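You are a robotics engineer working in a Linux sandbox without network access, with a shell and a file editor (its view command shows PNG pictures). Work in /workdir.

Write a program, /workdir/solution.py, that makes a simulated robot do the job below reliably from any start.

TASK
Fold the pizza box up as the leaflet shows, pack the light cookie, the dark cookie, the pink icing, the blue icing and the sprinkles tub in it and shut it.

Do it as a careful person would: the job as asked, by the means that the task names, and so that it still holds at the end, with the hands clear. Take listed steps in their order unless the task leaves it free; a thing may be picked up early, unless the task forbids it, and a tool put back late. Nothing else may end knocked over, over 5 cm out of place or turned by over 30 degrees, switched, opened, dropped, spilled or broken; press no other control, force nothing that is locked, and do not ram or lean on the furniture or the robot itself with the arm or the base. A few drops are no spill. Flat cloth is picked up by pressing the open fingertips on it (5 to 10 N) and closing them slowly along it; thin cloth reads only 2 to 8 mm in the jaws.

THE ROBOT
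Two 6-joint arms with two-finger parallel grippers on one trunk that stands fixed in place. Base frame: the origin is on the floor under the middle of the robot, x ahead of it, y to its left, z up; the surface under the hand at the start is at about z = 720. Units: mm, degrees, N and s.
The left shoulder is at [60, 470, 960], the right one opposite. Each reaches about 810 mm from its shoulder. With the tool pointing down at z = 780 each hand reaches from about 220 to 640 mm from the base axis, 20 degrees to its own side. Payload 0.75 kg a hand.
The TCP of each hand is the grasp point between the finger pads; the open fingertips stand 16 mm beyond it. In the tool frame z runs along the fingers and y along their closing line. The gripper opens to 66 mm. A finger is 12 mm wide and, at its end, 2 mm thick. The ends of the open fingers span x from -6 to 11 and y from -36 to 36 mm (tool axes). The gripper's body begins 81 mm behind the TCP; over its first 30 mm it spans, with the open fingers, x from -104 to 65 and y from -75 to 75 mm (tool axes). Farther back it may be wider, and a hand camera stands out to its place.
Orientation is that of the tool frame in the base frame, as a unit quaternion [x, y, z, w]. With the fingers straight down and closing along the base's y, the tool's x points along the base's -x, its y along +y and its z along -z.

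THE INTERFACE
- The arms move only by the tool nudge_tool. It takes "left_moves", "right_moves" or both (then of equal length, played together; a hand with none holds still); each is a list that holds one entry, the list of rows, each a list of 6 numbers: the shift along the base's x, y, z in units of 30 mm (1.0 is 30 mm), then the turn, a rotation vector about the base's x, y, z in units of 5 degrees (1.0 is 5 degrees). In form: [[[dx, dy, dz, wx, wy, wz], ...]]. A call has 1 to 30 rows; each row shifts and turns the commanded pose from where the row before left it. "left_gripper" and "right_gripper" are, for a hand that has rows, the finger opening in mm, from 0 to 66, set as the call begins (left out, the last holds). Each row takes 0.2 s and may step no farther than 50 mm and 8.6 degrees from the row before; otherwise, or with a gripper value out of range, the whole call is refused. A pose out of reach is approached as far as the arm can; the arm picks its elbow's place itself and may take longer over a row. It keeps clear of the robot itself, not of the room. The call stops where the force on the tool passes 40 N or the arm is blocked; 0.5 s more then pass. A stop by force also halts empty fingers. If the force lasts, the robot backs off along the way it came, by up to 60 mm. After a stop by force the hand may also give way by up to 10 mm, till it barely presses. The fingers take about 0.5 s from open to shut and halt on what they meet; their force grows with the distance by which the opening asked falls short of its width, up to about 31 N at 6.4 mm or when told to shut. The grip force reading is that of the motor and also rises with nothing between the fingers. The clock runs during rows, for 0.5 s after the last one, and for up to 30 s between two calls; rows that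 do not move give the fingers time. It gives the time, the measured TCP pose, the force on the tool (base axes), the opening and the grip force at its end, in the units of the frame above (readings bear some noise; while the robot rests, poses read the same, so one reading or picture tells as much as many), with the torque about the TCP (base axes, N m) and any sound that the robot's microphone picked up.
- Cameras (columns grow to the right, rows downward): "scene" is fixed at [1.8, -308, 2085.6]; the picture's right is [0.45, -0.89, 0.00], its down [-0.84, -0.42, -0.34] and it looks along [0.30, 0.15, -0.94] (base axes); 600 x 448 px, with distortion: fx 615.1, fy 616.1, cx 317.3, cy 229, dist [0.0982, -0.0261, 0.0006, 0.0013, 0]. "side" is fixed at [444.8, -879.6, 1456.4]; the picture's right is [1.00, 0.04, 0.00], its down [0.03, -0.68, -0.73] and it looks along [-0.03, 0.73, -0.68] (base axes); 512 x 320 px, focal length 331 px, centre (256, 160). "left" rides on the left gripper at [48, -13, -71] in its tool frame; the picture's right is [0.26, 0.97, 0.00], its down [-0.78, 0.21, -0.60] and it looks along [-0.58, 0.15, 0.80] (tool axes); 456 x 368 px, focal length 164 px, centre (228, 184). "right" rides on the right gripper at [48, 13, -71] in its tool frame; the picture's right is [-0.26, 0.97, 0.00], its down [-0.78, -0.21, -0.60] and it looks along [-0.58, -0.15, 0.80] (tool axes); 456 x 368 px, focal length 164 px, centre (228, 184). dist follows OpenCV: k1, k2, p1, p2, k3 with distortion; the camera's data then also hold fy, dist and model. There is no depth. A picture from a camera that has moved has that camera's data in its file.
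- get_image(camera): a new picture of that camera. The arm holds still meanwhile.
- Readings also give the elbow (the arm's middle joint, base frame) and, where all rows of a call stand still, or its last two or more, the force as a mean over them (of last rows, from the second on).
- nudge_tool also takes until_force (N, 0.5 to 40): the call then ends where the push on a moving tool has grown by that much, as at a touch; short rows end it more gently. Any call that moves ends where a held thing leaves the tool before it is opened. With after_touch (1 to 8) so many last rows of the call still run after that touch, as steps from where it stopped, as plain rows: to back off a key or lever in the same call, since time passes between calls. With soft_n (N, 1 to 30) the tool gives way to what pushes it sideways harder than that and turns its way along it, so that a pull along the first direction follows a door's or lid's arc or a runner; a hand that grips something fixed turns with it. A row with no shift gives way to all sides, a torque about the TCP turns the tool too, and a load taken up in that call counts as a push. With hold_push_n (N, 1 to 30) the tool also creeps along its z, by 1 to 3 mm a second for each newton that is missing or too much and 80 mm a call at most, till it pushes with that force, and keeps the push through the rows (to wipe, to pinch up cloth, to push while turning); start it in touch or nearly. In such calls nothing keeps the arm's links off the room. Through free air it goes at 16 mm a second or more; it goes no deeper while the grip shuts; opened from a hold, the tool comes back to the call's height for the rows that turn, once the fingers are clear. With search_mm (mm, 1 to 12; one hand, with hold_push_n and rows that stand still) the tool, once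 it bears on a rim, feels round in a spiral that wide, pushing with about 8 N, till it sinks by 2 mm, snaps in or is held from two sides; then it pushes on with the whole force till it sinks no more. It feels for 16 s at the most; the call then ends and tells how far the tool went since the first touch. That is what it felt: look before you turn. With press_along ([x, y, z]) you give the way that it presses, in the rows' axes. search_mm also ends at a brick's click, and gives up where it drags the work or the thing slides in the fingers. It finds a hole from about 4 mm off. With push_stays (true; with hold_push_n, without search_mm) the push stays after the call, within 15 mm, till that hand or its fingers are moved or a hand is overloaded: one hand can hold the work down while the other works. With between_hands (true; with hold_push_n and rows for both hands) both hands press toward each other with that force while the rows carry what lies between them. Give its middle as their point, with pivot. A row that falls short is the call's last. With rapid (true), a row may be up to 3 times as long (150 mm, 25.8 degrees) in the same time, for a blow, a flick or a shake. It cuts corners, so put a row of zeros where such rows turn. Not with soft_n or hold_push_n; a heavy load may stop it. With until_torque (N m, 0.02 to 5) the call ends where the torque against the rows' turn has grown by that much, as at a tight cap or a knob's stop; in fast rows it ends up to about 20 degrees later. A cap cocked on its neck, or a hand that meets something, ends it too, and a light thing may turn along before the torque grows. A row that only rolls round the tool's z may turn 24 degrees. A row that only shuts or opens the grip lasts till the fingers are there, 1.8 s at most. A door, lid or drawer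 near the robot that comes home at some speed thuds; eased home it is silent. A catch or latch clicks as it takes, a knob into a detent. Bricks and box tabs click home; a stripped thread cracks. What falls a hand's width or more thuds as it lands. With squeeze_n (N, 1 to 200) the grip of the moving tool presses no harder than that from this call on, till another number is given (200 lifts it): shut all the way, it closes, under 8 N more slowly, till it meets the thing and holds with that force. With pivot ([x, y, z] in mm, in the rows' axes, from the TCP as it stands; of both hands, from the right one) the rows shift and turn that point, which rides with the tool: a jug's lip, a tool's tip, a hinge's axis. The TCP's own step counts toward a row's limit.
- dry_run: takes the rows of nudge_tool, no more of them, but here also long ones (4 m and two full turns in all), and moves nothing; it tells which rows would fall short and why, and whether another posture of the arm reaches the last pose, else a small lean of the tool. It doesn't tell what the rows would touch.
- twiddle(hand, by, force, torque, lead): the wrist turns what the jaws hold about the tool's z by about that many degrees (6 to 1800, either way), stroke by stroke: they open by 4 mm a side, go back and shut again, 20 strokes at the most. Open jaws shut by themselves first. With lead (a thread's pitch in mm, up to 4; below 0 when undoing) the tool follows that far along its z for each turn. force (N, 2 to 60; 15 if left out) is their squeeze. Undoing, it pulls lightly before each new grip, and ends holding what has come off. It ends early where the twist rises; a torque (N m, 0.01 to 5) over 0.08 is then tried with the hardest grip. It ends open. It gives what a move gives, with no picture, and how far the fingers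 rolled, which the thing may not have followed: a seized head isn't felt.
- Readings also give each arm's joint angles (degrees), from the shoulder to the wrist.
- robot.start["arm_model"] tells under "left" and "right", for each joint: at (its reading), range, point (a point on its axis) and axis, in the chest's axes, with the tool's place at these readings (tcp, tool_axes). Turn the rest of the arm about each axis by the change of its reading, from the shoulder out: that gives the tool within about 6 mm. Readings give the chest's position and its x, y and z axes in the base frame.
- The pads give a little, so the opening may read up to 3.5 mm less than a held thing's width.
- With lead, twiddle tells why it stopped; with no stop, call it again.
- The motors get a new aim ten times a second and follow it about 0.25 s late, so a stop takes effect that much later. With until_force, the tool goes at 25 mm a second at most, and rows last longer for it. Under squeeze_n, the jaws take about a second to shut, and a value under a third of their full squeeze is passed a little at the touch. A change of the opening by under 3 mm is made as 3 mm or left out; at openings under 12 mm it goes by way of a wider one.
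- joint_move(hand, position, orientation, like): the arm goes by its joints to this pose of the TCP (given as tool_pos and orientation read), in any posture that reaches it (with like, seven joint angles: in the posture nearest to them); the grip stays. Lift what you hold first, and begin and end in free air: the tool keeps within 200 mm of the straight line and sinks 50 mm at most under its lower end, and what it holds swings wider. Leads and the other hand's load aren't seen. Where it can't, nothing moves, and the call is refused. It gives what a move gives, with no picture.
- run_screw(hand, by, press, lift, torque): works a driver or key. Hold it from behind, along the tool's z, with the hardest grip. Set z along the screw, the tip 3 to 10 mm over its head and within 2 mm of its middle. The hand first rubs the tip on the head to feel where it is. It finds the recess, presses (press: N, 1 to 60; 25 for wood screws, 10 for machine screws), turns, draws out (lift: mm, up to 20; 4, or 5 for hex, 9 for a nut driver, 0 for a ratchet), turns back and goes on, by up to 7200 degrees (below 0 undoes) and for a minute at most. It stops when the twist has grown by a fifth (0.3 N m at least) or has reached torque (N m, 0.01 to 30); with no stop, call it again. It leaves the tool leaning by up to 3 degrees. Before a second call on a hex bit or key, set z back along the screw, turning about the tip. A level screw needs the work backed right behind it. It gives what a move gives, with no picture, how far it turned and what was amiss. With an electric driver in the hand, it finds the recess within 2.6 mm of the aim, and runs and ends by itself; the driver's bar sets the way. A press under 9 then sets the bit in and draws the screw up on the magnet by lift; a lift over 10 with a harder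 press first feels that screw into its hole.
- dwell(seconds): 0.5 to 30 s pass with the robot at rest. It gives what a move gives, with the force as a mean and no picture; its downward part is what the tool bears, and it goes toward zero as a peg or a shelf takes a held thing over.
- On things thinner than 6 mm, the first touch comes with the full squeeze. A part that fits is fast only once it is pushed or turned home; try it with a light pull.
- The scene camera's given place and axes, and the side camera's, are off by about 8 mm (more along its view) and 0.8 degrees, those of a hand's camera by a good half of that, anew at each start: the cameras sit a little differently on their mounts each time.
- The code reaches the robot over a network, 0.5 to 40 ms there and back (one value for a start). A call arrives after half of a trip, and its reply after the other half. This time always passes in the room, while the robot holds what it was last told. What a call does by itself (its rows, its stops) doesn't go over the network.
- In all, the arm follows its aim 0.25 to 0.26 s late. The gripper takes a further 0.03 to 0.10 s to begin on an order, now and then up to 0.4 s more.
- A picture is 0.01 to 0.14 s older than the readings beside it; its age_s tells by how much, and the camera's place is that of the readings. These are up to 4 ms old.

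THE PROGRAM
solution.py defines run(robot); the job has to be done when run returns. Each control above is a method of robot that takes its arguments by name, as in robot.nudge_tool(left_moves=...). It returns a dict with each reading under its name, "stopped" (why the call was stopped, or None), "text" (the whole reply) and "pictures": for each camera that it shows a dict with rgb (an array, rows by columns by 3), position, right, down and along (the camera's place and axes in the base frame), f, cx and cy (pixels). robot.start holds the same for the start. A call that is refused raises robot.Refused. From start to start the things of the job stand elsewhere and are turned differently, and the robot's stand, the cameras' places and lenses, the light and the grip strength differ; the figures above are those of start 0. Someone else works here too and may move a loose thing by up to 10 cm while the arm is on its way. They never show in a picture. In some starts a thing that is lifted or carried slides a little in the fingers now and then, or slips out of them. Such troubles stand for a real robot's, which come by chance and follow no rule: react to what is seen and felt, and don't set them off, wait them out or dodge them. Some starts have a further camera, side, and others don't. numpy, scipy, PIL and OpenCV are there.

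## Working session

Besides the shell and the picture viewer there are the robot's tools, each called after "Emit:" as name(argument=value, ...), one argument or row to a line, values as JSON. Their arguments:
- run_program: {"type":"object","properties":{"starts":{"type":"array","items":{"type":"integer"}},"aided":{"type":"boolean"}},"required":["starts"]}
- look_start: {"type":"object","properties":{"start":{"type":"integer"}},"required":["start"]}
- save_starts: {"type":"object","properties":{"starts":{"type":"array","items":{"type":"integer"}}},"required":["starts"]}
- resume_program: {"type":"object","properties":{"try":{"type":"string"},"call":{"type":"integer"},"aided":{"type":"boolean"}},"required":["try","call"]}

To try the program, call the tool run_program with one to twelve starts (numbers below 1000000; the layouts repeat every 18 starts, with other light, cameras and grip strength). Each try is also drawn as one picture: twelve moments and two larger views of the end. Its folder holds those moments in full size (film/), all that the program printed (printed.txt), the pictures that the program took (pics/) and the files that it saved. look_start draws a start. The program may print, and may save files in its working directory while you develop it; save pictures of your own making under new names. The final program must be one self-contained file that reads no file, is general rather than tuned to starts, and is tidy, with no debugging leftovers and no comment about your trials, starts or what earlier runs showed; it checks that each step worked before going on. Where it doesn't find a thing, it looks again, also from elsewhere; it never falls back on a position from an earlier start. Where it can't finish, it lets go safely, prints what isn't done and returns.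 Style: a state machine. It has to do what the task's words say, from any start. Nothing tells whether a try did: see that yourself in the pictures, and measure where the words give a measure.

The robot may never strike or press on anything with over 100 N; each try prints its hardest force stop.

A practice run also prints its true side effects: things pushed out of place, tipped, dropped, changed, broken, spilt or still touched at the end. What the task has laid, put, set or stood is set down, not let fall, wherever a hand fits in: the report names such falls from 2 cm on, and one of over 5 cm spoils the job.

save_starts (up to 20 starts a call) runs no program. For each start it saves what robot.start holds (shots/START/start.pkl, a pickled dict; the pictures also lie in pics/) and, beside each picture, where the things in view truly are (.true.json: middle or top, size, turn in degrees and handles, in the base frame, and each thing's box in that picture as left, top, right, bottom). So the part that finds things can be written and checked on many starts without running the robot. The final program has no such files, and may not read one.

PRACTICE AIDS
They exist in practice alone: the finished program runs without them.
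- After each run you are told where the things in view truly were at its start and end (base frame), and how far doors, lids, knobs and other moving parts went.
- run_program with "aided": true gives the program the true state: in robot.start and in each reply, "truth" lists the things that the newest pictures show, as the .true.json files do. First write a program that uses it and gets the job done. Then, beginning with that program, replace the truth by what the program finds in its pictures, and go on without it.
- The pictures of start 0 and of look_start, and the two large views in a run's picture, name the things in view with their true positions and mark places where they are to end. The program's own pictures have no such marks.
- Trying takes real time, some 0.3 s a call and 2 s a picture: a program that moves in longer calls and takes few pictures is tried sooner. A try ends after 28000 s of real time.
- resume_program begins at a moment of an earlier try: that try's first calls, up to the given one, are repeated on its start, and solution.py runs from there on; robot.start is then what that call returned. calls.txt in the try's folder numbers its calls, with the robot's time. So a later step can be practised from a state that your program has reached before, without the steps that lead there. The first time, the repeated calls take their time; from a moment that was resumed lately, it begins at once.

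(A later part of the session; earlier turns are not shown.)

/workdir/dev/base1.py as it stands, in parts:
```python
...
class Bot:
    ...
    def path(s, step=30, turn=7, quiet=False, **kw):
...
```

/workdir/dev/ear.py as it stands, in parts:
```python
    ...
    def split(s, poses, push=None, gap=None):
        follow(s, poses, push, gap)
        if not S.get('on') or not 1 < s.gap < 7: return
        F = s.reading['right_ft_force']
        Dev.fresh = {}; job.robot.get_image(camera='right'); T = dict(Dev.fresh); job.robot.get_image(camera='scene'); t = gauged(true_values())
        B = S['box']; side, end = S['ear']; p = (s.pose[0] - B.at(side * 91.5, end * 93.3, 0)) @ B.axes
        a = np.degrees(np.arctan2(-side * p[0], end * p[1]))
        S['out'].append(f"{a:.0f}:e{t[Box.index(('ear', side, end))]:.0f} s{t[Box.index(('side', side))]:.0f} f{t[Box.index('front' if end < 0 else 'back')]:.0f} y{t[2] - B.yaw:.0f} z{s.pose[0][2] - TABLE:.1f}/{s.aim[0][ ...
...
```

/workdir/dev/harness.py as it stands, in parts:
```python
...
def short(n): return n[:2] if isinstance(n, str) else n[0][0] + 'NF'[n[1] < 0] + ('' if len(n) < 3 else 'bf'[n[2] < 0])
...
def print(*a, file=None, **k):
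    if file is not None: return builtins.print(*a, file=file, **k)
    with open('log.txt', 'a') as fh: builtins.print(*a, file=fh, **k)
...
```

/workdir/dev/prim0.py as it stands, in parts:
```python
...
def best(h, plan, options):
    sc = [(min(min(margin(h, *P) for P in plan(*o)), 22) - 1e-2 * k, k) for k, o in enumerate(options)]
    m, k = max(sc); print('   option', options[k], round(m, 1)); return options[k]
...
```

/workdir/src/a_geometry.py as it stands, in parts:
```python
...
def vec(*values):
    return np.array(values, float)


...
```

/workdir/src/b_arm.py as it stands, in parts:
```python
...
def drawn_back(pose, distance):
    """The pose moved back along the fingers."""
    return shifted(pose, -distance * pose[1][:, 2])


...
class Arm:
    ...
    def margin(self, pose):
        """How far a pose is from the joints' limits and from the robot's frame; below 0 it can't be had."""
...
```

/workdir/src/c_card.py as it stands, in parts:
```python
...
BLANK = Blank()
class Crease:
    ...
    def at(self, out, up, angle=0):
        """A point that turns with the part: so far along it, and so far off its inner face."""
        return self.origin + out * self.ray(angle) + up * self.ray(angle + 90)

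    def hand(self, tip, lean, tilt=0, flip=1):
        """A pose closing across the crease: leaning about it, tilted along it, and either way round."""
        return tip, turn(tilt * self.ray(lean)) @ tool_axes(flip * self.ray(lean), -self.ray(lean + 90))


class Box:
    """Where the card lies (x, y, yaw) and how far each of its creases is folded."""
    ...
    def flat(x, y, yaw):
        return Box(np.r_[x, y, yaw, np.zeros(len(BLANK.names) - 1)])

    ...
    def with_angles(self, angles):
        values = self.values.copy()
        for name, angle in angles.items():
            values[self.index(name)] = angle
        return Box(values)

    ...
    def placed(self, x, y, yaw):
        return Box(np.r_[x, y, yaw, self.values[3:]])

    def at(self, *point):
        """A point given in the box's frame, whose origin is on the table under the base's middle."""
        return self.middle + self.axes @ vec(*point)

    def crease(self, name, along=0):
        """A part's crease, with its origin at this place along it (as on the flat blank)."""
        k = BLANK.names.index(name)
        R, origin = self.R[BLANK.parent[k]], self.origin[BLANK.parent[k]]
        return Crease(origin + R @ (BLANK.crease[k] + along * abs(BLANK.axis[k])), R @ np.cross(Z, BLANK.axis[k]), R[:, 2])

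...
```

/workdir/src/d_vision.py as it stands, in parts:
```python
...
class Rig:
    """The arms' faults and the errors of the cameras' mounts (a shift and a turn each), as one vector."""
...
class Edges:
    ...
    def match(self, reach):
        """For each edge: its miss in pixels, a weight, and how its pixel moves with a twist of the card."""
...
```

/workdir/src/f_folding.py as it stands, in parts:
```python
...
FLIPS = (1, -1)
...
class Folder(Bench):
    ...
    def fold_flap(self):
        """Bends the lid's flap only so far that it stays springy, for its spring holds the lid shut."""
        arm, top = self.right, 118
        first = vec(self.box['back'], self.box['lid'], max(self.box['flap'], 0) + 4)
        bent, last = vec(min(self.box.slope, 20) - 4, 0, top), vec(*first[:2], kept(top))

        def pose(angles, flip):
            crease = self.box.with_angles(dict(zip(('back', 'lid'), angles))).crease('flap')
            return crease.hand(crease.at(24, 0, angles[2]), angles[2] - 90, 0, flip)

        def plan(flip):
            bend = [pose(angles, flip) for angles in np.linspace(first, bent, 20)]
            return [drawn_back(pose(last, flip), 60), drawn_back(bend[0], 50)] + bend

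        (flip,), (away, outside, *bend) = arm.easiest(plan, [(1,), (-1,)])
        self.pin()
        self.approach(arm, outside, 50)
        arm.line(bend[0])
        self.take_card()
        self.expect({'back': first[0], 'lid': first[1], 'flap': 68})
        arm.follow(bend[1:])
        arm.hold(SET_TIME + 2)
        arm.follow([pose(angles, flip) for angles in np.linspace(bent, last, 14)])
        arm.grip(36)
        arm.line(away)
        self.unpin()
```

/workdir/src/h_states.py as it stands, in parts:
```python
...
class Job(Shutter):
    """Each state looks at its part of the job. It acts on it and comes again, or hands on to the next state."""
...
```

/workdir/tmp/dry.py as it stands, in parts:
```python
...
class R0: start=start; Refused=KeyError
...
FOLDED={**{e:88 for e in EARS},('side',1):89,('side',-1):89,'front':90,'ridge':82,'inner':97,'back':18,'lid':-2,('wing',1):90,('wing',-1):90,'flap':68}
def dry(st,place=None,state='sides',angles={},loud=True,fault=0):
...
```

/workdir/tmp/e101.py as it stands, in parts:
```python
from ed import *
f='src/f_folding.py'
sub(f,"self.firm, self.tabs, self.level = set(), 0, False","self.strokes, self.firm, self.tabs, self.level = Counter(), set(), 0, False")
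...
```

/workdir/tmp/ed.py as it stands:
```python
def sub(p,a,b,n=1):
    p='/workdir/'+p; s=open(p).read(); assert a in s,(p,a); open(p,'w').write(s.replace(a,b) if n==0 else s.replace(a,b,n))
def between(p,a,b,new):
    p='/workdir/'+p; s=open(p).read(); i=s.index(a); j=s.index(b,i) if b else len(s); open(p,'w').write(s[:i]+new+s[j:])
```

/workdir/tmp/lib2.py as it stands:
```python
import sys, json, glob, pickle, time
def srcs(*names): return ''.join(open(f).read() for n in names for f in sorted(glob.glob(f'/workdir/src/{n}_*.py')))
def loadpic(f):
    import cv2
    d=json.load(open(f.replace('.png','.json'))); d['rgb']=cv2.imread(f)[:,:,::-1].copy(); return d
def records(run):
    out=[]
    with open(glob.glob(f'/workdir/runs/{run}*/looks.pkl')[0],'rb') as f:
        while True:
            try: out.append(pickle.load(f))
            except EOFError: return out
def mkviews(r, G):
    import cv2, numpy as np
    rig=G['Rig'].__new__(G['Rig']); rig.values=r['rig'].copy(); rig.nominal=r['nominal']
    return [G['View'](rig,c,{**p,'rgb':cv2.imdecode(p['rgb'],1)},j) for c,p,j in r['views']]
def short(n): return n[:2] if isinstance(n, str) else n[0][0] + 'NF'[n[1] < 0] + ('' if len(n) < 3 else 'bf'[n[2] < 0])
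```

```bash
cd /workdir; cut -c1-130 runs/126_start220/log.txt
```

```text
restored 122_start220 742.7 front_wall
   moved [  4 -12  -1] err [0.7 0.1 0.1] fr=52(-3) ri=33(+7) in=13(-1) eNf=90(+2) eFf=89(+2) eFb=90(+4) wF=0(+4)
842s#456 lock_front
852s#458 r [ 45 274 236] e [-3  4  6] F [-5  3 -2] g 64.0 66.1 0.1 fr=52? ri=33? in=13? d[-1  0  0] t0 z722.0
853s#460 r [ 47 272 270] e [0 2 0] F [ 1 -1 -8] g  66.1 0.0 fr=52? ri=33? in=13? d[-1  0  0] t0 z722.0
858s#464 r [   0 -154   67] e [ 0  0 -1] F [-3 -4  5] g  66.1 0.0 fr=52 ri=37 in=14 d[-1  0  0] t0 z722.0
859s#466 r [   0 -125   67] e [ 0 -1 -1] F [-13  -9  -6] g  66.1 0.1 fr=55 ri=45 in=16 d[  1 -20   0] t0 z721.0
862s#468 r [ -1 -93  47] e [-1 -5 11] F [ 2 -7 36] g  66.1 0.1 fr=64 ri=80 in=36 d[  2 -27   0] t0 z721.0
863s#470 r [ -3 -88  48] e [-3  1 12] F [ 1 -1 34] g 48.0 49.0 3.6 fr=64 ri=80 in=36 d[  4 -23  -1] t0 z722.0
863s#472 r [ -6 -84  50] e [-6 -8 14] F [-6 -8 13] g 43.89087582198781 43.6 0.1 fr=64 ri=80 in=36 d[  7 -25   0] t0 z721.0
864s#474 r [ -6 -82  52] e [-6 -5 12] F [9 2 2] g 41.44089399737141 40.3 0.1 fr=64 ri=82 in=30 d[  7 -25   0] t0 z721.0
866s#476 r [ -6 -82  52] e [-6 -3 10] F [7 2 2] g 38.169849711377005 37.4 0.1 fr=62 ri=83 in=30 d[  7 -25   0] t0 z721.0
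867s#478 r [ -6 -83  53] e [-6 -2 10] F [7 4 0] g 34.637659738178776 34.4 0.1 fr=60 ri=83 in=29 d[  7 -25   0] t0 z721.0
868s#480 r [ -6 -84  53] e [-6 -1  9] F [ 7  3 -1] g 30.58886614904699 30.4 0.0 fr=56 ri=82 in=29 d[  7 -25   0] t0 z721.0
869s#482 r [ -6 -86  54] e [-6 -1  9] F [ 6  3 -1] g 26.10227410575978 26.5 0.0 fr=52 ri=81 in=28 d[  7 -25   0] t0 z721.0
870s#484 r [ -5 -89  55] e [-5 -1  8] F [ 6  3 -1] g 21.26521001901676 21.4 0.0 fr=48 ri=78 in=27 d[  7 -25   0] t0 z721.0
872s#486 r [ -5 -92  56] e [-5 -2  7] F [-1  1 -1] g 16.171821839187697 16.4 0.1 fr=46 ri=75 in=26 d[  7 -25   0] t0 z721.0
872s#488 r [ -5 -92  56] e [-5 -2  5] F [ 2  0 -4] g 16.171821839187697 16.4 0.0 fr=46 ri=74 in=26 d[  7 -25   0] t0 z721.0
873s#490 r [ -5 -92  56] e [-5 -2  5] F [ 1  1 -4] g 16.171821839187697 16.4 0.0 fr=46 ri=74 in=26 d[  7 -25   0] t0 z721.0
874s#492 r [ -5 -92  56] e [-5 -2  5] F [ 0  0 -3] g 16.171821839187697 16.4 0.0 fr=46 ri=74 in=26 d[  7 -25   0] t0 z721.0
874s#494 r [ -6 -95  57] e [-1 -1  1] F [-1  0 -4] g 0.0 0.0 24.0 fr=48 ri=48 in=18 d[  7 -30   0] t0 z721.0
875s#496 r [ -8 -95  59] e [-1 -2  1] F [ 4  0 -7] g 0.0 0.0 24.2 fr=48 ri=46 in=18 d[  8 -30   0] t0 z722.0
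876s#498 r [ -8 -95  60] e [-2 -2  2] F [ 1 -1 -8] g 0.0 0.0 23.6 fr=48 ri=46 in=18 d[  8 -30   0] t0 z722.0
878s#500 r [ -7 -95  60] e [-1 -2  2] F [-1  1  0] g 40.0 40.0 0.1 fr=56 ri=50 in=18 d[  8 -41   0] t0 z721.0
879s#502 r [ -9 -97 116] e [-1 -2  1] F [ 2  1 -9] g  40.0 0.1 fr=52 ri=44 in=17 d[  8 -42   0] t0 z722.0
   moved [  8 -42   0] err [ 0.5 -0.8  0.2] fr=52(-1) ri=44(-4) in=17(+6) eNf=87(-3) eFf=87(-1) eFb=90(+4) wF=0(+4)
886s#510 move_box [ 412. -385.  187.]
   moved [ 3  1 -1] err [ 0.6 -0.2  0.2] ri=44(-4) in=17(+6) eFb=90(+4) wF=0(+4)
909s#520 lock_front
912s#522 r [ 50 293 231] e [1 1 1] F [ 5 -3 -2] g 64.0 63.7 0.1 fr=52? ri=44? in=17? d[-1  0  0] t0 z722.0
912s#524 r [ 50 293 270] e [1 1 0] F [ 1 -1 -7] g  63.7 0.1 fr=52? ri=44? in=17? d[-1  0  0] t0 z722.0
916s#528 r [  -1 -145   67] e [-1 -1  0] F [-4 -4  6] g  63.7 0.0 fr=52 ri=44 in=18 d[-1  0  0] t0 z721.0
918s#530 r [   0 -120   65] e [ 0 -2  0] F [-13  -9  -4] g  63.7 0.1 fr=59 ri=56 in=19 d[ 0 -8  0] t0 z721.0
920s#532 r [  0 -90  36] e [ 0 -1  1] F [-3 -3 10] g  63.9 0.0 fr=84 ri=84 in=37 d[ 0 -9  0] t0 z721.0
921s#534 r [ -1 -88  35] e [-1  1  0] F [-3 -1 11] g 48.0 48.1 0.9 fr=84 ri=82 in=41 d[ 0 -3  0] t0 z721.0
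922s#536 r [ -1 -77  37] e [-1 -1  1] F [-12  -5  -4] g 43.89087582198776 44.1 0.0 fr=87 ri=85 in=31 d[ 0 -2  0] t0 z722.0
924s#538 r [ -2 -78  32] e [-2 -1  1] F [2 2 8] g 41.440893997371326 41.2 0.1 fr=88 ri=91 in=33 d[ 1 -2  0] t0 z721.0
924s#540 r [ -1 -79  26] e [-1  0  0] F [11  4  7] g 38.169849711376955 38.3 0.2 fr=88 ri=95 in=36 d[ 1 -2  0] t0 z722.0
926s#542 r [ -3 -81  23] e [-3  0  1] F [8 5 8] g 34.63765973817869 34.6 1.0 fr=88 ri=97 in=41 d[ 1 -1  0] t0 z721.0
927s#544 r [ -4 -84  20] e [-4 -1  1] F [2 3 7] g 30.58886614904695 29.2 1.7 fr=88 ri=97 in=50 d[ 1  0 -1] t0 z721.0
928s#546 r [ -4 -86  18] e [-4 -1  2] F [-4 -1  1] g 26.10227410575968 25.7 1.3 fr=89 ri=97 in=56 d[ 1  0 -1] t0 z721.0
928s#546 STOP 1 (right hand): the held thing left the tool; the commanded pose is now the
930s#548 r [ -4 -86  17] e [-4  1  4] F [-2 -2  1] g 21.26521001901675 20.2 28.3 fr=89 ri=93 in=67 d[ 1 -2 -1] t0 z721.0
930s#548 STOP 1 (right hand): the held thing left the tool; the commanded pose is now the
931s#550 r [ -5 -86  18] e [-5  4  5] F [11  9 18] g 16.171821839187707 20.2 20.2 fr=89 ri=93 in=68 d[ 1 -2 -1] t0 z721.0
932s#552 r [ -3 -89  18] e [-3  1  5] F [3 3 8] g 16.171821839187707 20.2 19.5 fr=89 ri=92 in=68 d[ 0  2 -1] t0 z721.0
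933s#554 r [ -3 -89  18] e [-3  1  5] F [-1  1  8] g 16.171821839187707 20.0 19.6 fr=89 ri=92 in=69 d[ 0  2 -1] t0 z721.0
934s#556 r [ -3 -89  18] e [-3  1  5] F [-1  3  8] g 16.171821839187707 20.0 19.7 fr=89 ri=92 in=69 d[ 0  2 -1] t0 z721.0
935s#558 r [ -4 -93  20] e [-1  0  1] F [-2  1 -5] g 0.0 16.7 21.9 fr=89 ri=82 in=85 d[ 0  3 -1] t1 z722.0
936s#560 r [ -4 -93  20] e [-1  0  1] F [-2  1 -5] g 0.0 16.4 21.1 fr=89 ri=81 in=86 d[ 0  3 -1] t1 z723.0
937s#562 r [ -5 -93  21] e [-1  0  0] F [-6 -1 -6] g 0.0 14.4 30.8 fr=89 ri=76 in=94 d[ 1  3 -1] t1 z723.0
938s#564 r [ -4 -95  22] e [-1 -2  1] F [ 2  0 -7] g 0.0 8.3 29.3 fr=90 ri=71 in=109 d[ 0  2 -1] t1 z724.0
938s#566 r [ -4 -94  20] e [ 1  1 -2] F [-11  -6  -6] g  8.3 29.7 fr=90 ri=74 in=106 d[0 1 0] t1 z723.0
940s#568 r [ -4 -94  21] e [ 1  1 -1] F [-12  -6  -5] g  8.6 31.6 fr=90 ri=77 in=103 d[1 1 0] t1 z723.0
940s#570 r [ -4 -94  21] e [ 1  1 -1] F [-13  -4  -2] g  9.4 32.7 fr=90 ri=80 in=101 d[ 1  1 -1] t1 z723.0
940s#570 heard: click, click
943s#572 r [ -3 -94  21] e [ 1  1 -1] F [-2 -1  0] g 40.0 40.3 0.1 fr=90 ri=80 in=99 d[ 1  1 -1] t0 z722.0
944s#574 r [ -4 -94  76] e [ 0  1 -1] F [ 2  1 -8] g  40.3 0.1 fr=90 ri=80 in=99 d[ 1  1 -1] t0 z722.0
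   moved [ 1  1 -1] err [ 0.1 -0.6  0.1] fr=90(+0) ri=80(+3) in=99(+4) eNf=90(+1) eFf=90(+0) eFb=90(+4) wF=0(+5)
951s#582 level_ridge
   moved [-2 -1  0] err [0.5 0.5 0.2] ri=80(+4) eFb=90(+4) wF=0(+5)
962s#590 end done cpu 27
```

```bash
cd /workdir && nproc; python3 - <<'E'
import glob,re,collections,numpy as np
# spread of true resting angles after each action in recent logged runs
R=collections.defaultdict(list)
for f in sorted(glob.glob('runs/*/log.txt')):
    if int(f.split('/')[1][:3])<80: continue
    act=None
    for l in open(f):
        m=re.match(r'\d+s#\d+ (\w+_\w+)',l)
        if m: act=m.group(1)
        if l.startswith('   moved') and act:
            for n,t,e in re.findall(r'(\w+)=(-?\d+)\(([-+]\d+)\)',l): R[act,n.rstrip('NFbf') if n[0] in 'sew' else n].append(int(t)+int(e))
            act=None
for k,v in sorted(R.items()):
    if len(v)>8: print(k,len(v),np.percentile(v,[0,5,50,95,100]).round())
E
```

```text
2
('fold_ear', 'e') 151 [ 2. 89. 91. 95. 97.]
('fold_ear', 's') 145 [84. 85. 87. 88. 94.]
('fold_ear', 'w') 20 [4. 4. 5. 6. 6.]
('fold_flap', 'ba') 38 [18. 19. 21. 23. 24.]
('fold_flap', 'fl') 38 [-4. 56. 68. 70. 71.]
('fold_flap', 'li') 38 [-7. -6. -4. -2. -2.]
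('fold_wing', 'ba') 72 [17. 17. 20. 23. 24.]
('fold_wing', 'fl') 72 [-25. -21.  -6.  -2.  -1.]
('fold_wing', 'li') 72 [-8. -6. -3.  0.  0.]
('fold_wing', 'ri') 11 [84. 84. 84. 85. 85.]
('fold_wing', 'w') 72 [85. 86. 89. 90. 92.]
('level_ridge', 'ri') 23 [84. 84. 84. 84. 84.]
('level_ridge', 'w') 16 [4. 4. 5. 6. 6.]
('lift_side', 'e') 33 [-4. -4. -1.  2.  3.]
('lift_side', 's') 184 [-5. 23. 49. 77. 96.]
('lock_front', 'e') 91 [ 78.  79.  88. 100. 101.]
('lock_front', 'fr') 43 [51. 89. 91. 93. 93.]
('lock_front', 'in') 43 [ -1.  83. 102. 115. 116.]
('lock_front', 'ri') 43 [40. 47. 81. 85. 85.]
('lock_front', 'w') 20 [4. 4. 5. 6. 6.]
('move_box', 'ba') 16 [22. 23. 48. 97. 98.]
('move_box', 'e') 12 [ 2. 50. 91. 96. 97.]
('move_box', 'fl') 39 [-13. -10.  -7.  58.  82.]
('move_box', 'in') 17 [ 23.  81.  96. 100. 109.]
('move_box', 'li') 15 [ -8.  -8.  50.  89. 110.]
('move_box', 'ri') 32 [40. 82. 84. 85. 85.]
('move_box', 'w') 22 [ 4.  4.  5. 48. 75.]
('press_lid', 'ba') 25 [88. 88. 90. 91. 91.]
('press_lid', 'fl') 24 [ 59.  60.  99. 104. 104.]
('press_lid', 'li') 25 [89. 89. 92. 95. 95.]
('raise_front', 'fr') 37 [50. 51. 52. 54. 54.]
('raise_front', 'w') 14 [4. 4. 5. 6. 6.]
('roll_front', 'fr') 37 [51. 51. 52. 54. 55.]
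('roll_front', 'in') 37 [12. 19. 20. 32. 45.]
('roll_front', 'ri') 37 [38. 47. 55. 58. 60.]
('roll_front', 'w') 15 [4. 4. 5. 6. 6.]
('shut_lid', 'ba') 42 [50. 76. 88. 90. 98.]
('shut_lid', 'fl') 42 [ 57.  60.  87. 104. 105.]
('shut_lid', 'li') 42 [ 56.  82.  92.  94. 105.]
('stand_side', 'e') 253 [-11.  -9.  -6.   1.   2.]
('stand_side', 's') 128 [77. 78. 86. 87. 96.]
('start_side', 's') 90 [-6.  6. 16. 27. 95.]
('tip_over', 'ba') 36 [16. 17. 18. 19. 19.]
('tip_over', 'e') 9 [91. 92. 95. 97. 97.]
('tip_over', 'fr') 37 [24. 25. 26. 27. 28.]
('tip_over', 'ri') 20 [84. 84. 84. 85. 85.]
('tip_over', 'w') 29 [4. 4. 5. 7. 7.]
```

```bash
cd /workdir && cat > tmp/mc2.py <<'E'
import sys; seed=int(sys.argv[1]); N=int(sys.argv[2]); sys.argv=sys.argv[:1]
import dry as D
from dry import *
rng=np.random.default_rng(seed); U=rng.uniform
import builtins
def track(b,views,names=(),trust=99):
    import inspect
    caller=inspect.stack()[1].function
    if caller!='<genexpr>': return b
    J=W['job']
    if not np.allclose(b.values,J.box.values): return Box(b.values+50)
    a={}
    for n in names:
        v=b[n]
        if n=='back' and 12<v<40: a[n]=U(14,26)
        elif n=='lid' and v<0: a[n]=U(-9,1)
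        elif n=='flap' and v<0: a[n]=U(-26,0)
        elif n=='flap' and v==68: a[n]=U(54,74)
        elif n[0]=='wing': a[n]=U(80,96)
        elif n[0]=='side': a[n]=min(v+U(-7,7),95) if v<84 else U(80,94)
        elif n[0]=='ear': a[n]=v+U(-6,6)
        elif n in('front','ridge','inner') and not b.locked: a[n]=v+U(-1,1)*{'front':4,'ridge':12,'inner':12}[n]
    out=b.with_angles(a); out=out.placed(*(out.values[:3]+U(-1,1,3)*(7,9,3)))
    J.box=out
    return out
D.track=track
D.support=lambda b,v:-abs(b.values-W['job'].box.values).sum()
for k in range(N):
    st=list(L)[k%18]
    dry(st,loud=False,fault=rng.normal(size=24)*Rig.DOUBT[:24]*.9)
    J=W['job']
    if J.state!='done': print('    at',J.box.values[:3],{short(n):round(J.box[n]) for n in BLANK.names[1:]})
E
cd tmp && (timeout 550 python3 mc2.py 1 72 > mc_a.txt 2>&1 & timeout 550 python3 mc2.py 2 72 > mc_b.txt 2>&1; wait); cat mc_a.txt mc_b.txt | grep -c -e '-> done'; cat mc_a.txt mc_b.txt | grep -v -e '-> done' | cut -c1-260; cat mc_a.txt mc_b.txt | grep -o "('[a-z_]*', '[A-Z]'" | sort | uniq -c
```

```text
137
16 12 Not done: flap, packing, lid
-> flap 356 {('move_box', 'U', '[ 405. -325.  16'): 1, ('fold_flap', 'U', ''): 12}
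    at [ 417. -220.  193.] {'fr': 90, 'ri': 84, 'in': 96, 'ba': 17, 'li': -8, 'fl': -19, 'sN': 86, 'eNf': 90, 'eNb': 94, 'wN': 90, 'sF': 88, 'eFf': 90, 'eFb': 94, 'wF': 83}
16 12 Not done: flap, packing, lid
-> flap 348 {('move_box', 'U', '[ 405. -325.  16'): 1, ('fold_flap', 'U', ''): 12}
    at [ 417. -220.  193.] {'fr': 90, 'ri': 84, 'in': 96, 'ba': 16, 'li': -7, 'fl': -9, 'sN': 86, 'eNf': 90, 'eNb': 93, 'wN': 89, 'sF': 85, 'eFf': 90, 'eFb': 94, 'wF': 95}
17 44 Not done: flap, packing, lid
-> flap 344 {('move_box', 'U', '[ 405. -325.  16'): 1, ('fold_flap', 'U', ''): 12}
    at [ 417. -220.  193.] {'fr': 90, 'ri': 84, 'in': 96, 'ba': 15, 'li': -7, 'fl': -12, 'sN': 85, 'eNf': 90, 'eNb': 92, 'wN': 86, 'sF': 81, 'eFf': 90, 'eFb': 96, 'wF': 87}
0 70 Not done: flap, packing, lid
-> flap 346 {('move_box', 'U', '[ 405. -325.  16'): 1, ('fold_flap', 'U', ''): 12}
    at [ 417. -220.  193.] {'fr': 90, 'ri': 84, 'in': 96, 'ba': 15, 'li': -7, 'fl': -11, 'sN': 88, 'eNf': 90, 'eNb': 88, 'wN': 92, 'sF': 84, 'eFf': 90, 'eFb': 96, 'wF': 83}
1 82 Not done: flap, packing, lid
-> flap 381 {('move_box', 'U', '[ 405. -325.  16'): 1, ('fold_flap', 'U', ''): 12}
    at [ 417. -220.  193.] {'fr': 90, 'ri': 84, 'in': 96, 'ba': 17, 'li': -8, 'fl': -13, 'sN': 84, 'eNf': 90, 'eNb': 97, 'wN': 83, 'sF': 92, 'eFf': 90, 'eFb': 93, 'wF': 94}
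15 -106 Not done: flap, packing, lid
-> flap 359 {('start_side', 'U', '1'): 1, ('move_box', 'U', '[ 405. -331.  16'): 1, ('fold_flap', 'U', ''): 12}
    at [ 417. -231.  193.] {'fr': 90, 'ri': 84, 'in': 96, 'ba': 17, 'li': -8, 'fl': -25, 'sN': 88, 'eNf': 90, 'eNb': 97, 'wN': 89, 'sF': 78, 'eFf': 90, 'eFb': 94, 'wF': 86}
16 12 Not done: flap, packing, lid
-> flap 371 {('move_box', 'U', '[ 405. -325.  16'): 1, ('fold_flap', 'U', ''): 12}
    at [ 417. -220.  193.] {'fr': 90, 'ri': 84, 'in': 96, 'ba': 15, 'li': -8, 'fl': -12, 'sN': 79, 'eNf': 90, 'eNb': 96, 'wN': 89, 'sF': 93, 'eFf': 90, 'eFb': 86, 'wF': 82}
     46 ('fold_flap', 'U'
      1 ('fold_wing', 'U'
    144 ('move_box', 'U'
      6 ('pack', 'U'
     13 ('start_side', 'U'
```

```bash
cd /workdir && python3 - <<'E'
import sys; sys.path.insert(0,'tmp')
from ed import *
sub('src/f_folding.py',"""        first = vec(self.box['back'], self.box['lid'], max(self.box['flap'], 0) + 4)
""","""        first = vec(self.box['back'], self.box['lid'], max(self.box['flap'], 0, 1.8 * (14 - self.box.slope)) + 4)
""")
E
cat > tmp/t86.py <<'E'
import sys; sys.argv=sys.argv[:1]
from dry import *
J=Job(R0)
for back,lid in ((20,-3),(17,-5),(15,-2.5),(15,-5),(17,-8),(15,-8),(13,-7),(12,-8)):
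    J.box=Box.flat(402,-205,187).with_angles({**FOLDED,'back':back,'lid':lid,'flap':-10})
    out=[]
    for f in (4,8,12,16,20):
        cr=J.box.crease('flap'); best=[]
        for flip in FLIPS:
            p=cr.hand(cr.at(24,0,f),f-90,0,flip); best.append(min(J.right.margin(p),J.right.margin(drawn_back(p,50))))
        out.append(round(max(best)))
    print(back,lid,round(J.box.slope,1),round(max(0,1.8*(14-J.box.slope))+4),out)
E
cd tmp; python3 t86.py; sed -i 's/U(14,26)/U(13,26)/' mc2.py; (timeout 550 python3 mc2.py 1 72 > mc_a.txt 2>&1 & timeout 550 python3 mc2.py 3 72 > mc_b.txt 2>&1; wait); cat mc_a.txt mc_b.txt | grep -c -e '-> done'; cat mc_a.txt mc_b.txt | grep -v -e '-> done' | cut -c1-260; cat mc_a.txt mc_b.txt | grep -o "('[a-z_]*', '[A-Z]'" | sort | uniq -c
```

```text
20 -3 17.6 4 [11, 15, 18, 21, 24]
17 -5 13.0 6 [4, 7, 11, 14, 18]
15 -2.5 13.0 6 [4, 8, 11, 15, 18]
15 -5 11.0 9 [1, 4, 8, 11, 15]
17 -8 10.7 10 [-1, 3, 7, 10, 14]
15 -8 8.7 14 [-8, -3, 4, 7, 11]
13 -7 7.5 16 [-11, -7, -2, 6, 9]
12 -8 5.7 19 [-17, -13, -8, -3, 6]
142
17 44 packing: the right hand cannot reach [489. -26. 780.]
packing: the right hand cannot reach [490. -27. 780.]
lid: the right hand finds no way to reach the work
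14 -57 Not done: wings, flap, packing, lid
-> wings 380 {('move_box', 'U', '[ 405. -325.  16'): 1, ('fold_wing', 'U', '1'): 17}
    at [ 420. -220.  196.] {'fr': 90, 'ri': 84, 'in': 96, 'ba': 13, 'li': -9, 'fl': -25, 'sN': 86, 'eNf': 90, 'eNb': 97, 'wN': 0, 'sF': 92, 'eFf': 90, 'eFb': 87, 'wF': 87}
6 -58 Not done: wings, flap, packing, lid
-> wings 379 {('move_box', 'U', '[ 405. -325.  16'): 1, ('fold_wing', 'U', '1'): 17}
    at [ 420. -220.  196.] {'fr': 90, 'ri': 84, 'in': 96, 'ba': 14, 'li': -9, 'fl': -24, 'sN': 92, 'eNf': 90, 'eNb': 88, 'wN': 0, 'sF': 91, 'eFf': 90, 'eFb': 90, 'wF': 85}
15 -106 lid: the right hand cannot reach [ 366. -256.  805.]
17 44 packing: the left hand cannot reach [325. -32. 764.]
packing: the left hand cannot reach [323. -31. 765.]
packing: the left hand cannot reach [322. -25. 765.]
packing: the left hand cannot reach [327. -36. 766.]
     47 ('fold_flap', 'U'
      2 ('fold_wing', 'U'
    144 ('move_box', 'U'
      2 ('pack', 'T'
     10 ('pack', 'U'
      1 ('shut_lid', 'T'
     10 ('start_side', 'U'
```

```bash
cd /workdir; ls src; wc -l src/*.py; python3 tmp/dry.py all 2>&1 | tail -30
```

```text
a_geometry.py
b_arm.py
c_card.py
d_vision.py
d_with_things.py
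e_bench.py
f_folding.py
g_packing.py
h_states.py
   77 src/a_geometry.py
  240 src/b_arm.py
  191 src/c_card.py
  310 src/d_vision.py
   67 src/d_with_things.py
  173 src/e_bench.py
  454 src/f_folding.py
  321 src/g_packing.py
  175 src/h_states.py
 2008 total
0 70 -> done 393 {('move_box', 'U', '[ 405. -325.  16'): 1}
1 82 -> done 393 {('move_box', 'U', '[ 405. -325.  16'): 1}
2 -35 -> done 393 {('move_box', 'U', '[ 405. -325.  16'): 1}
3 8 -> done 435 {('move_box', 'U', '[ 405. -325.  16'): 1}
4 1 -> done 393 {('move_box', 'U', '[ 405. -325.  16'): 1}
5 -41 -> done 435 {('move_box', 'U', '[ 405. -325.  16'): 1}
6 -58 -> done 423 {('move_box', 'U', '[ 405. -325.  16'): 1}
7 -30 -> done 393 {('move_box', 'U', '[ 405. -325.  16'): 1}
8 71 -> done 393 {('move_box', 'U', '[ 405. -325.  16'): 1}
9 20 -> done 407 {('move_box', 'U', '[ 405. -325.  16'): 1}
10 49 -> done 393 {('move_box', 'U', '[ 405. -325.  16'): 1}
11 -30 -> done 393 {('move_box', 'U', '[ 405. -325.  16'): 1}
12 -2 -> done 435 {('move_box', 'U', '[ 405. -325.  16'): 1}
13 125 -> done 393 {('move_box', 'U', '[ 405. -325.  16'): 1}
14 -57 -> done 393 {('move_box', 'U', '[ 405. -325.  16'): 1}
15 -106 -> done 386 {('start_side', 'U', '1'): 1, ('move_box', 'U', '[ 405. -331.  16'): 1, ('fold_flap', 'U', ''): 1}
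16 12 -> done 393 {('move_box', 'U', '[ 405. -325.  16'): 1}
17 44 -> done 407 {('move_box', 'U', '[ 405. -325.  16'): 1}
```

```bash
cd /workdir; cat src/*.py > solution.py; python3 -c "import solution; print('ok')"; cp solution.py keep/solution_127.py; rm -rf keep/src_127; cp -r src keep/src_127; diff keep/solution_121.py solution.py; grep -n "open(\|pickle\|imwrite\|truth" solution.py
```

```text
ok
435a436,439
>     def locked(self):
>         return self['front'] > 72
> 
>     @property
439c443
<         return (fold > 150 if self['front'] > 72 else fold < 122) and (self['lid'] > 72) == (self['back'] > 72)
---
>         return (fold > 150 if self.locked else fold < 122) and (self['lid'] > 72) == (self['back'] > 72)
773c777,783
<     """The card with a chain of creases at the angles that the views show; it takes evidence to leave the expected."""
---
>     """The card with a chain of creases at the angles that the views show; it takes evidence to leave the expected.
> 
>     A locked front wall looks much like the ears alone, so only the clicks of its tabs tell whether it is locked.
>     """
>     def possible(box):
>         return box.can_rest and box.locked == expected.locked
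> 
776c786
<         return support(box, views, chosen) - min(surprise / 4, trust) - 99 * (not box.can_rest)
---
>         return support(box, views, chosen) - min(surprise / 4, trust) - 99 * (not possible(box))
781c791
<     boxes = sorted((box for box in boxes if box.can_rest), key=lambda box: -score(box, carried))
---
>     boxes = sorted(filter(possible, boxes), key=lambda box: -score(box, carried))
1078c1088
<         self.strokes, self.firm, self.tabs, self.level = Counter(), set(), 0, False
---
>         self.strokes, self.firm, self.level = Counter(), set(), False
1131c1141
<         if self.box['front'] > 80:
---
>         if self.box.locked:
1367a1378
>         arm.grip(48, rows=1)
1387d1397
<         arm.clicks = 0
1422,1426c1432,1436
<             if self.tabs + arm.clicks < 2 and arm.gap > 5:
<                 arm.line((tip, turn(lean * crease.axis) @ R), swing=3, push=-5 * Z)
<         self.tabs += arm.clicks
<         if self.tabs:
<             self.expect(LOCKED, *SPRUNG * (self.tabs < 2))
---
>             if arm.clicks < 2 and arm.gap > 5:
>                 with suppress(Slipped):
>                     arm.line((tip, turn(lean * crease.axis) @ R), swing=3, push=-5 * Z)
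>         if arm.clicks:
>             self.expect(LOCKED, *SPRUNG * (arm.clicks < 2))
1478c1488
<         first = vec(self.box['back'], self.box['lid'], max(self.box['flap'], 0) + 4)
---
>         first = vec(self.box['back'], self.box['lid'], max(self.box['flap'], 0, 1.8 * (14 - self.box.slope)) + 4)
1729c1739,1740
<             return self.on_lid(back, lid, out + beyond, off) - np.interp(back + lid - pitch, (80, 100), (5.5, -5.5)) * R[:, 0], R
---
>             tip = self.on_lid(back, lid, out + beyond, off) - np.interp(back + lid - pitch, (80, 100), (5.5, -5.5)) * R[:, 0]
>             return vec(*tip[:2], max(tip[2], TABLE + 27)), R
1938,1940c1949,1951
<         front, fold = self.box['front'], self.box['ridge'] + self.box['inner']
<         if self.tabs > 1 or (front > 80 and fold > 150):
<             if self.tabs < 2 and self.tries(self.seat_tabs) < 3:
---
>         front, fold, tabs = self.box['front'], self.box['ridge'] + self.box['inner'], self.right.clicks
>         if tabs > 1 or self.box.locked:
>             if tabs < 2 and self.tries(self.seat_tabs) < 3:
1946,1947c1957
<         elif fold > 45:
<             self.tabs = 0
---
>         elif fold > (30 if self.tries(self.lock_front) else 45):
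```

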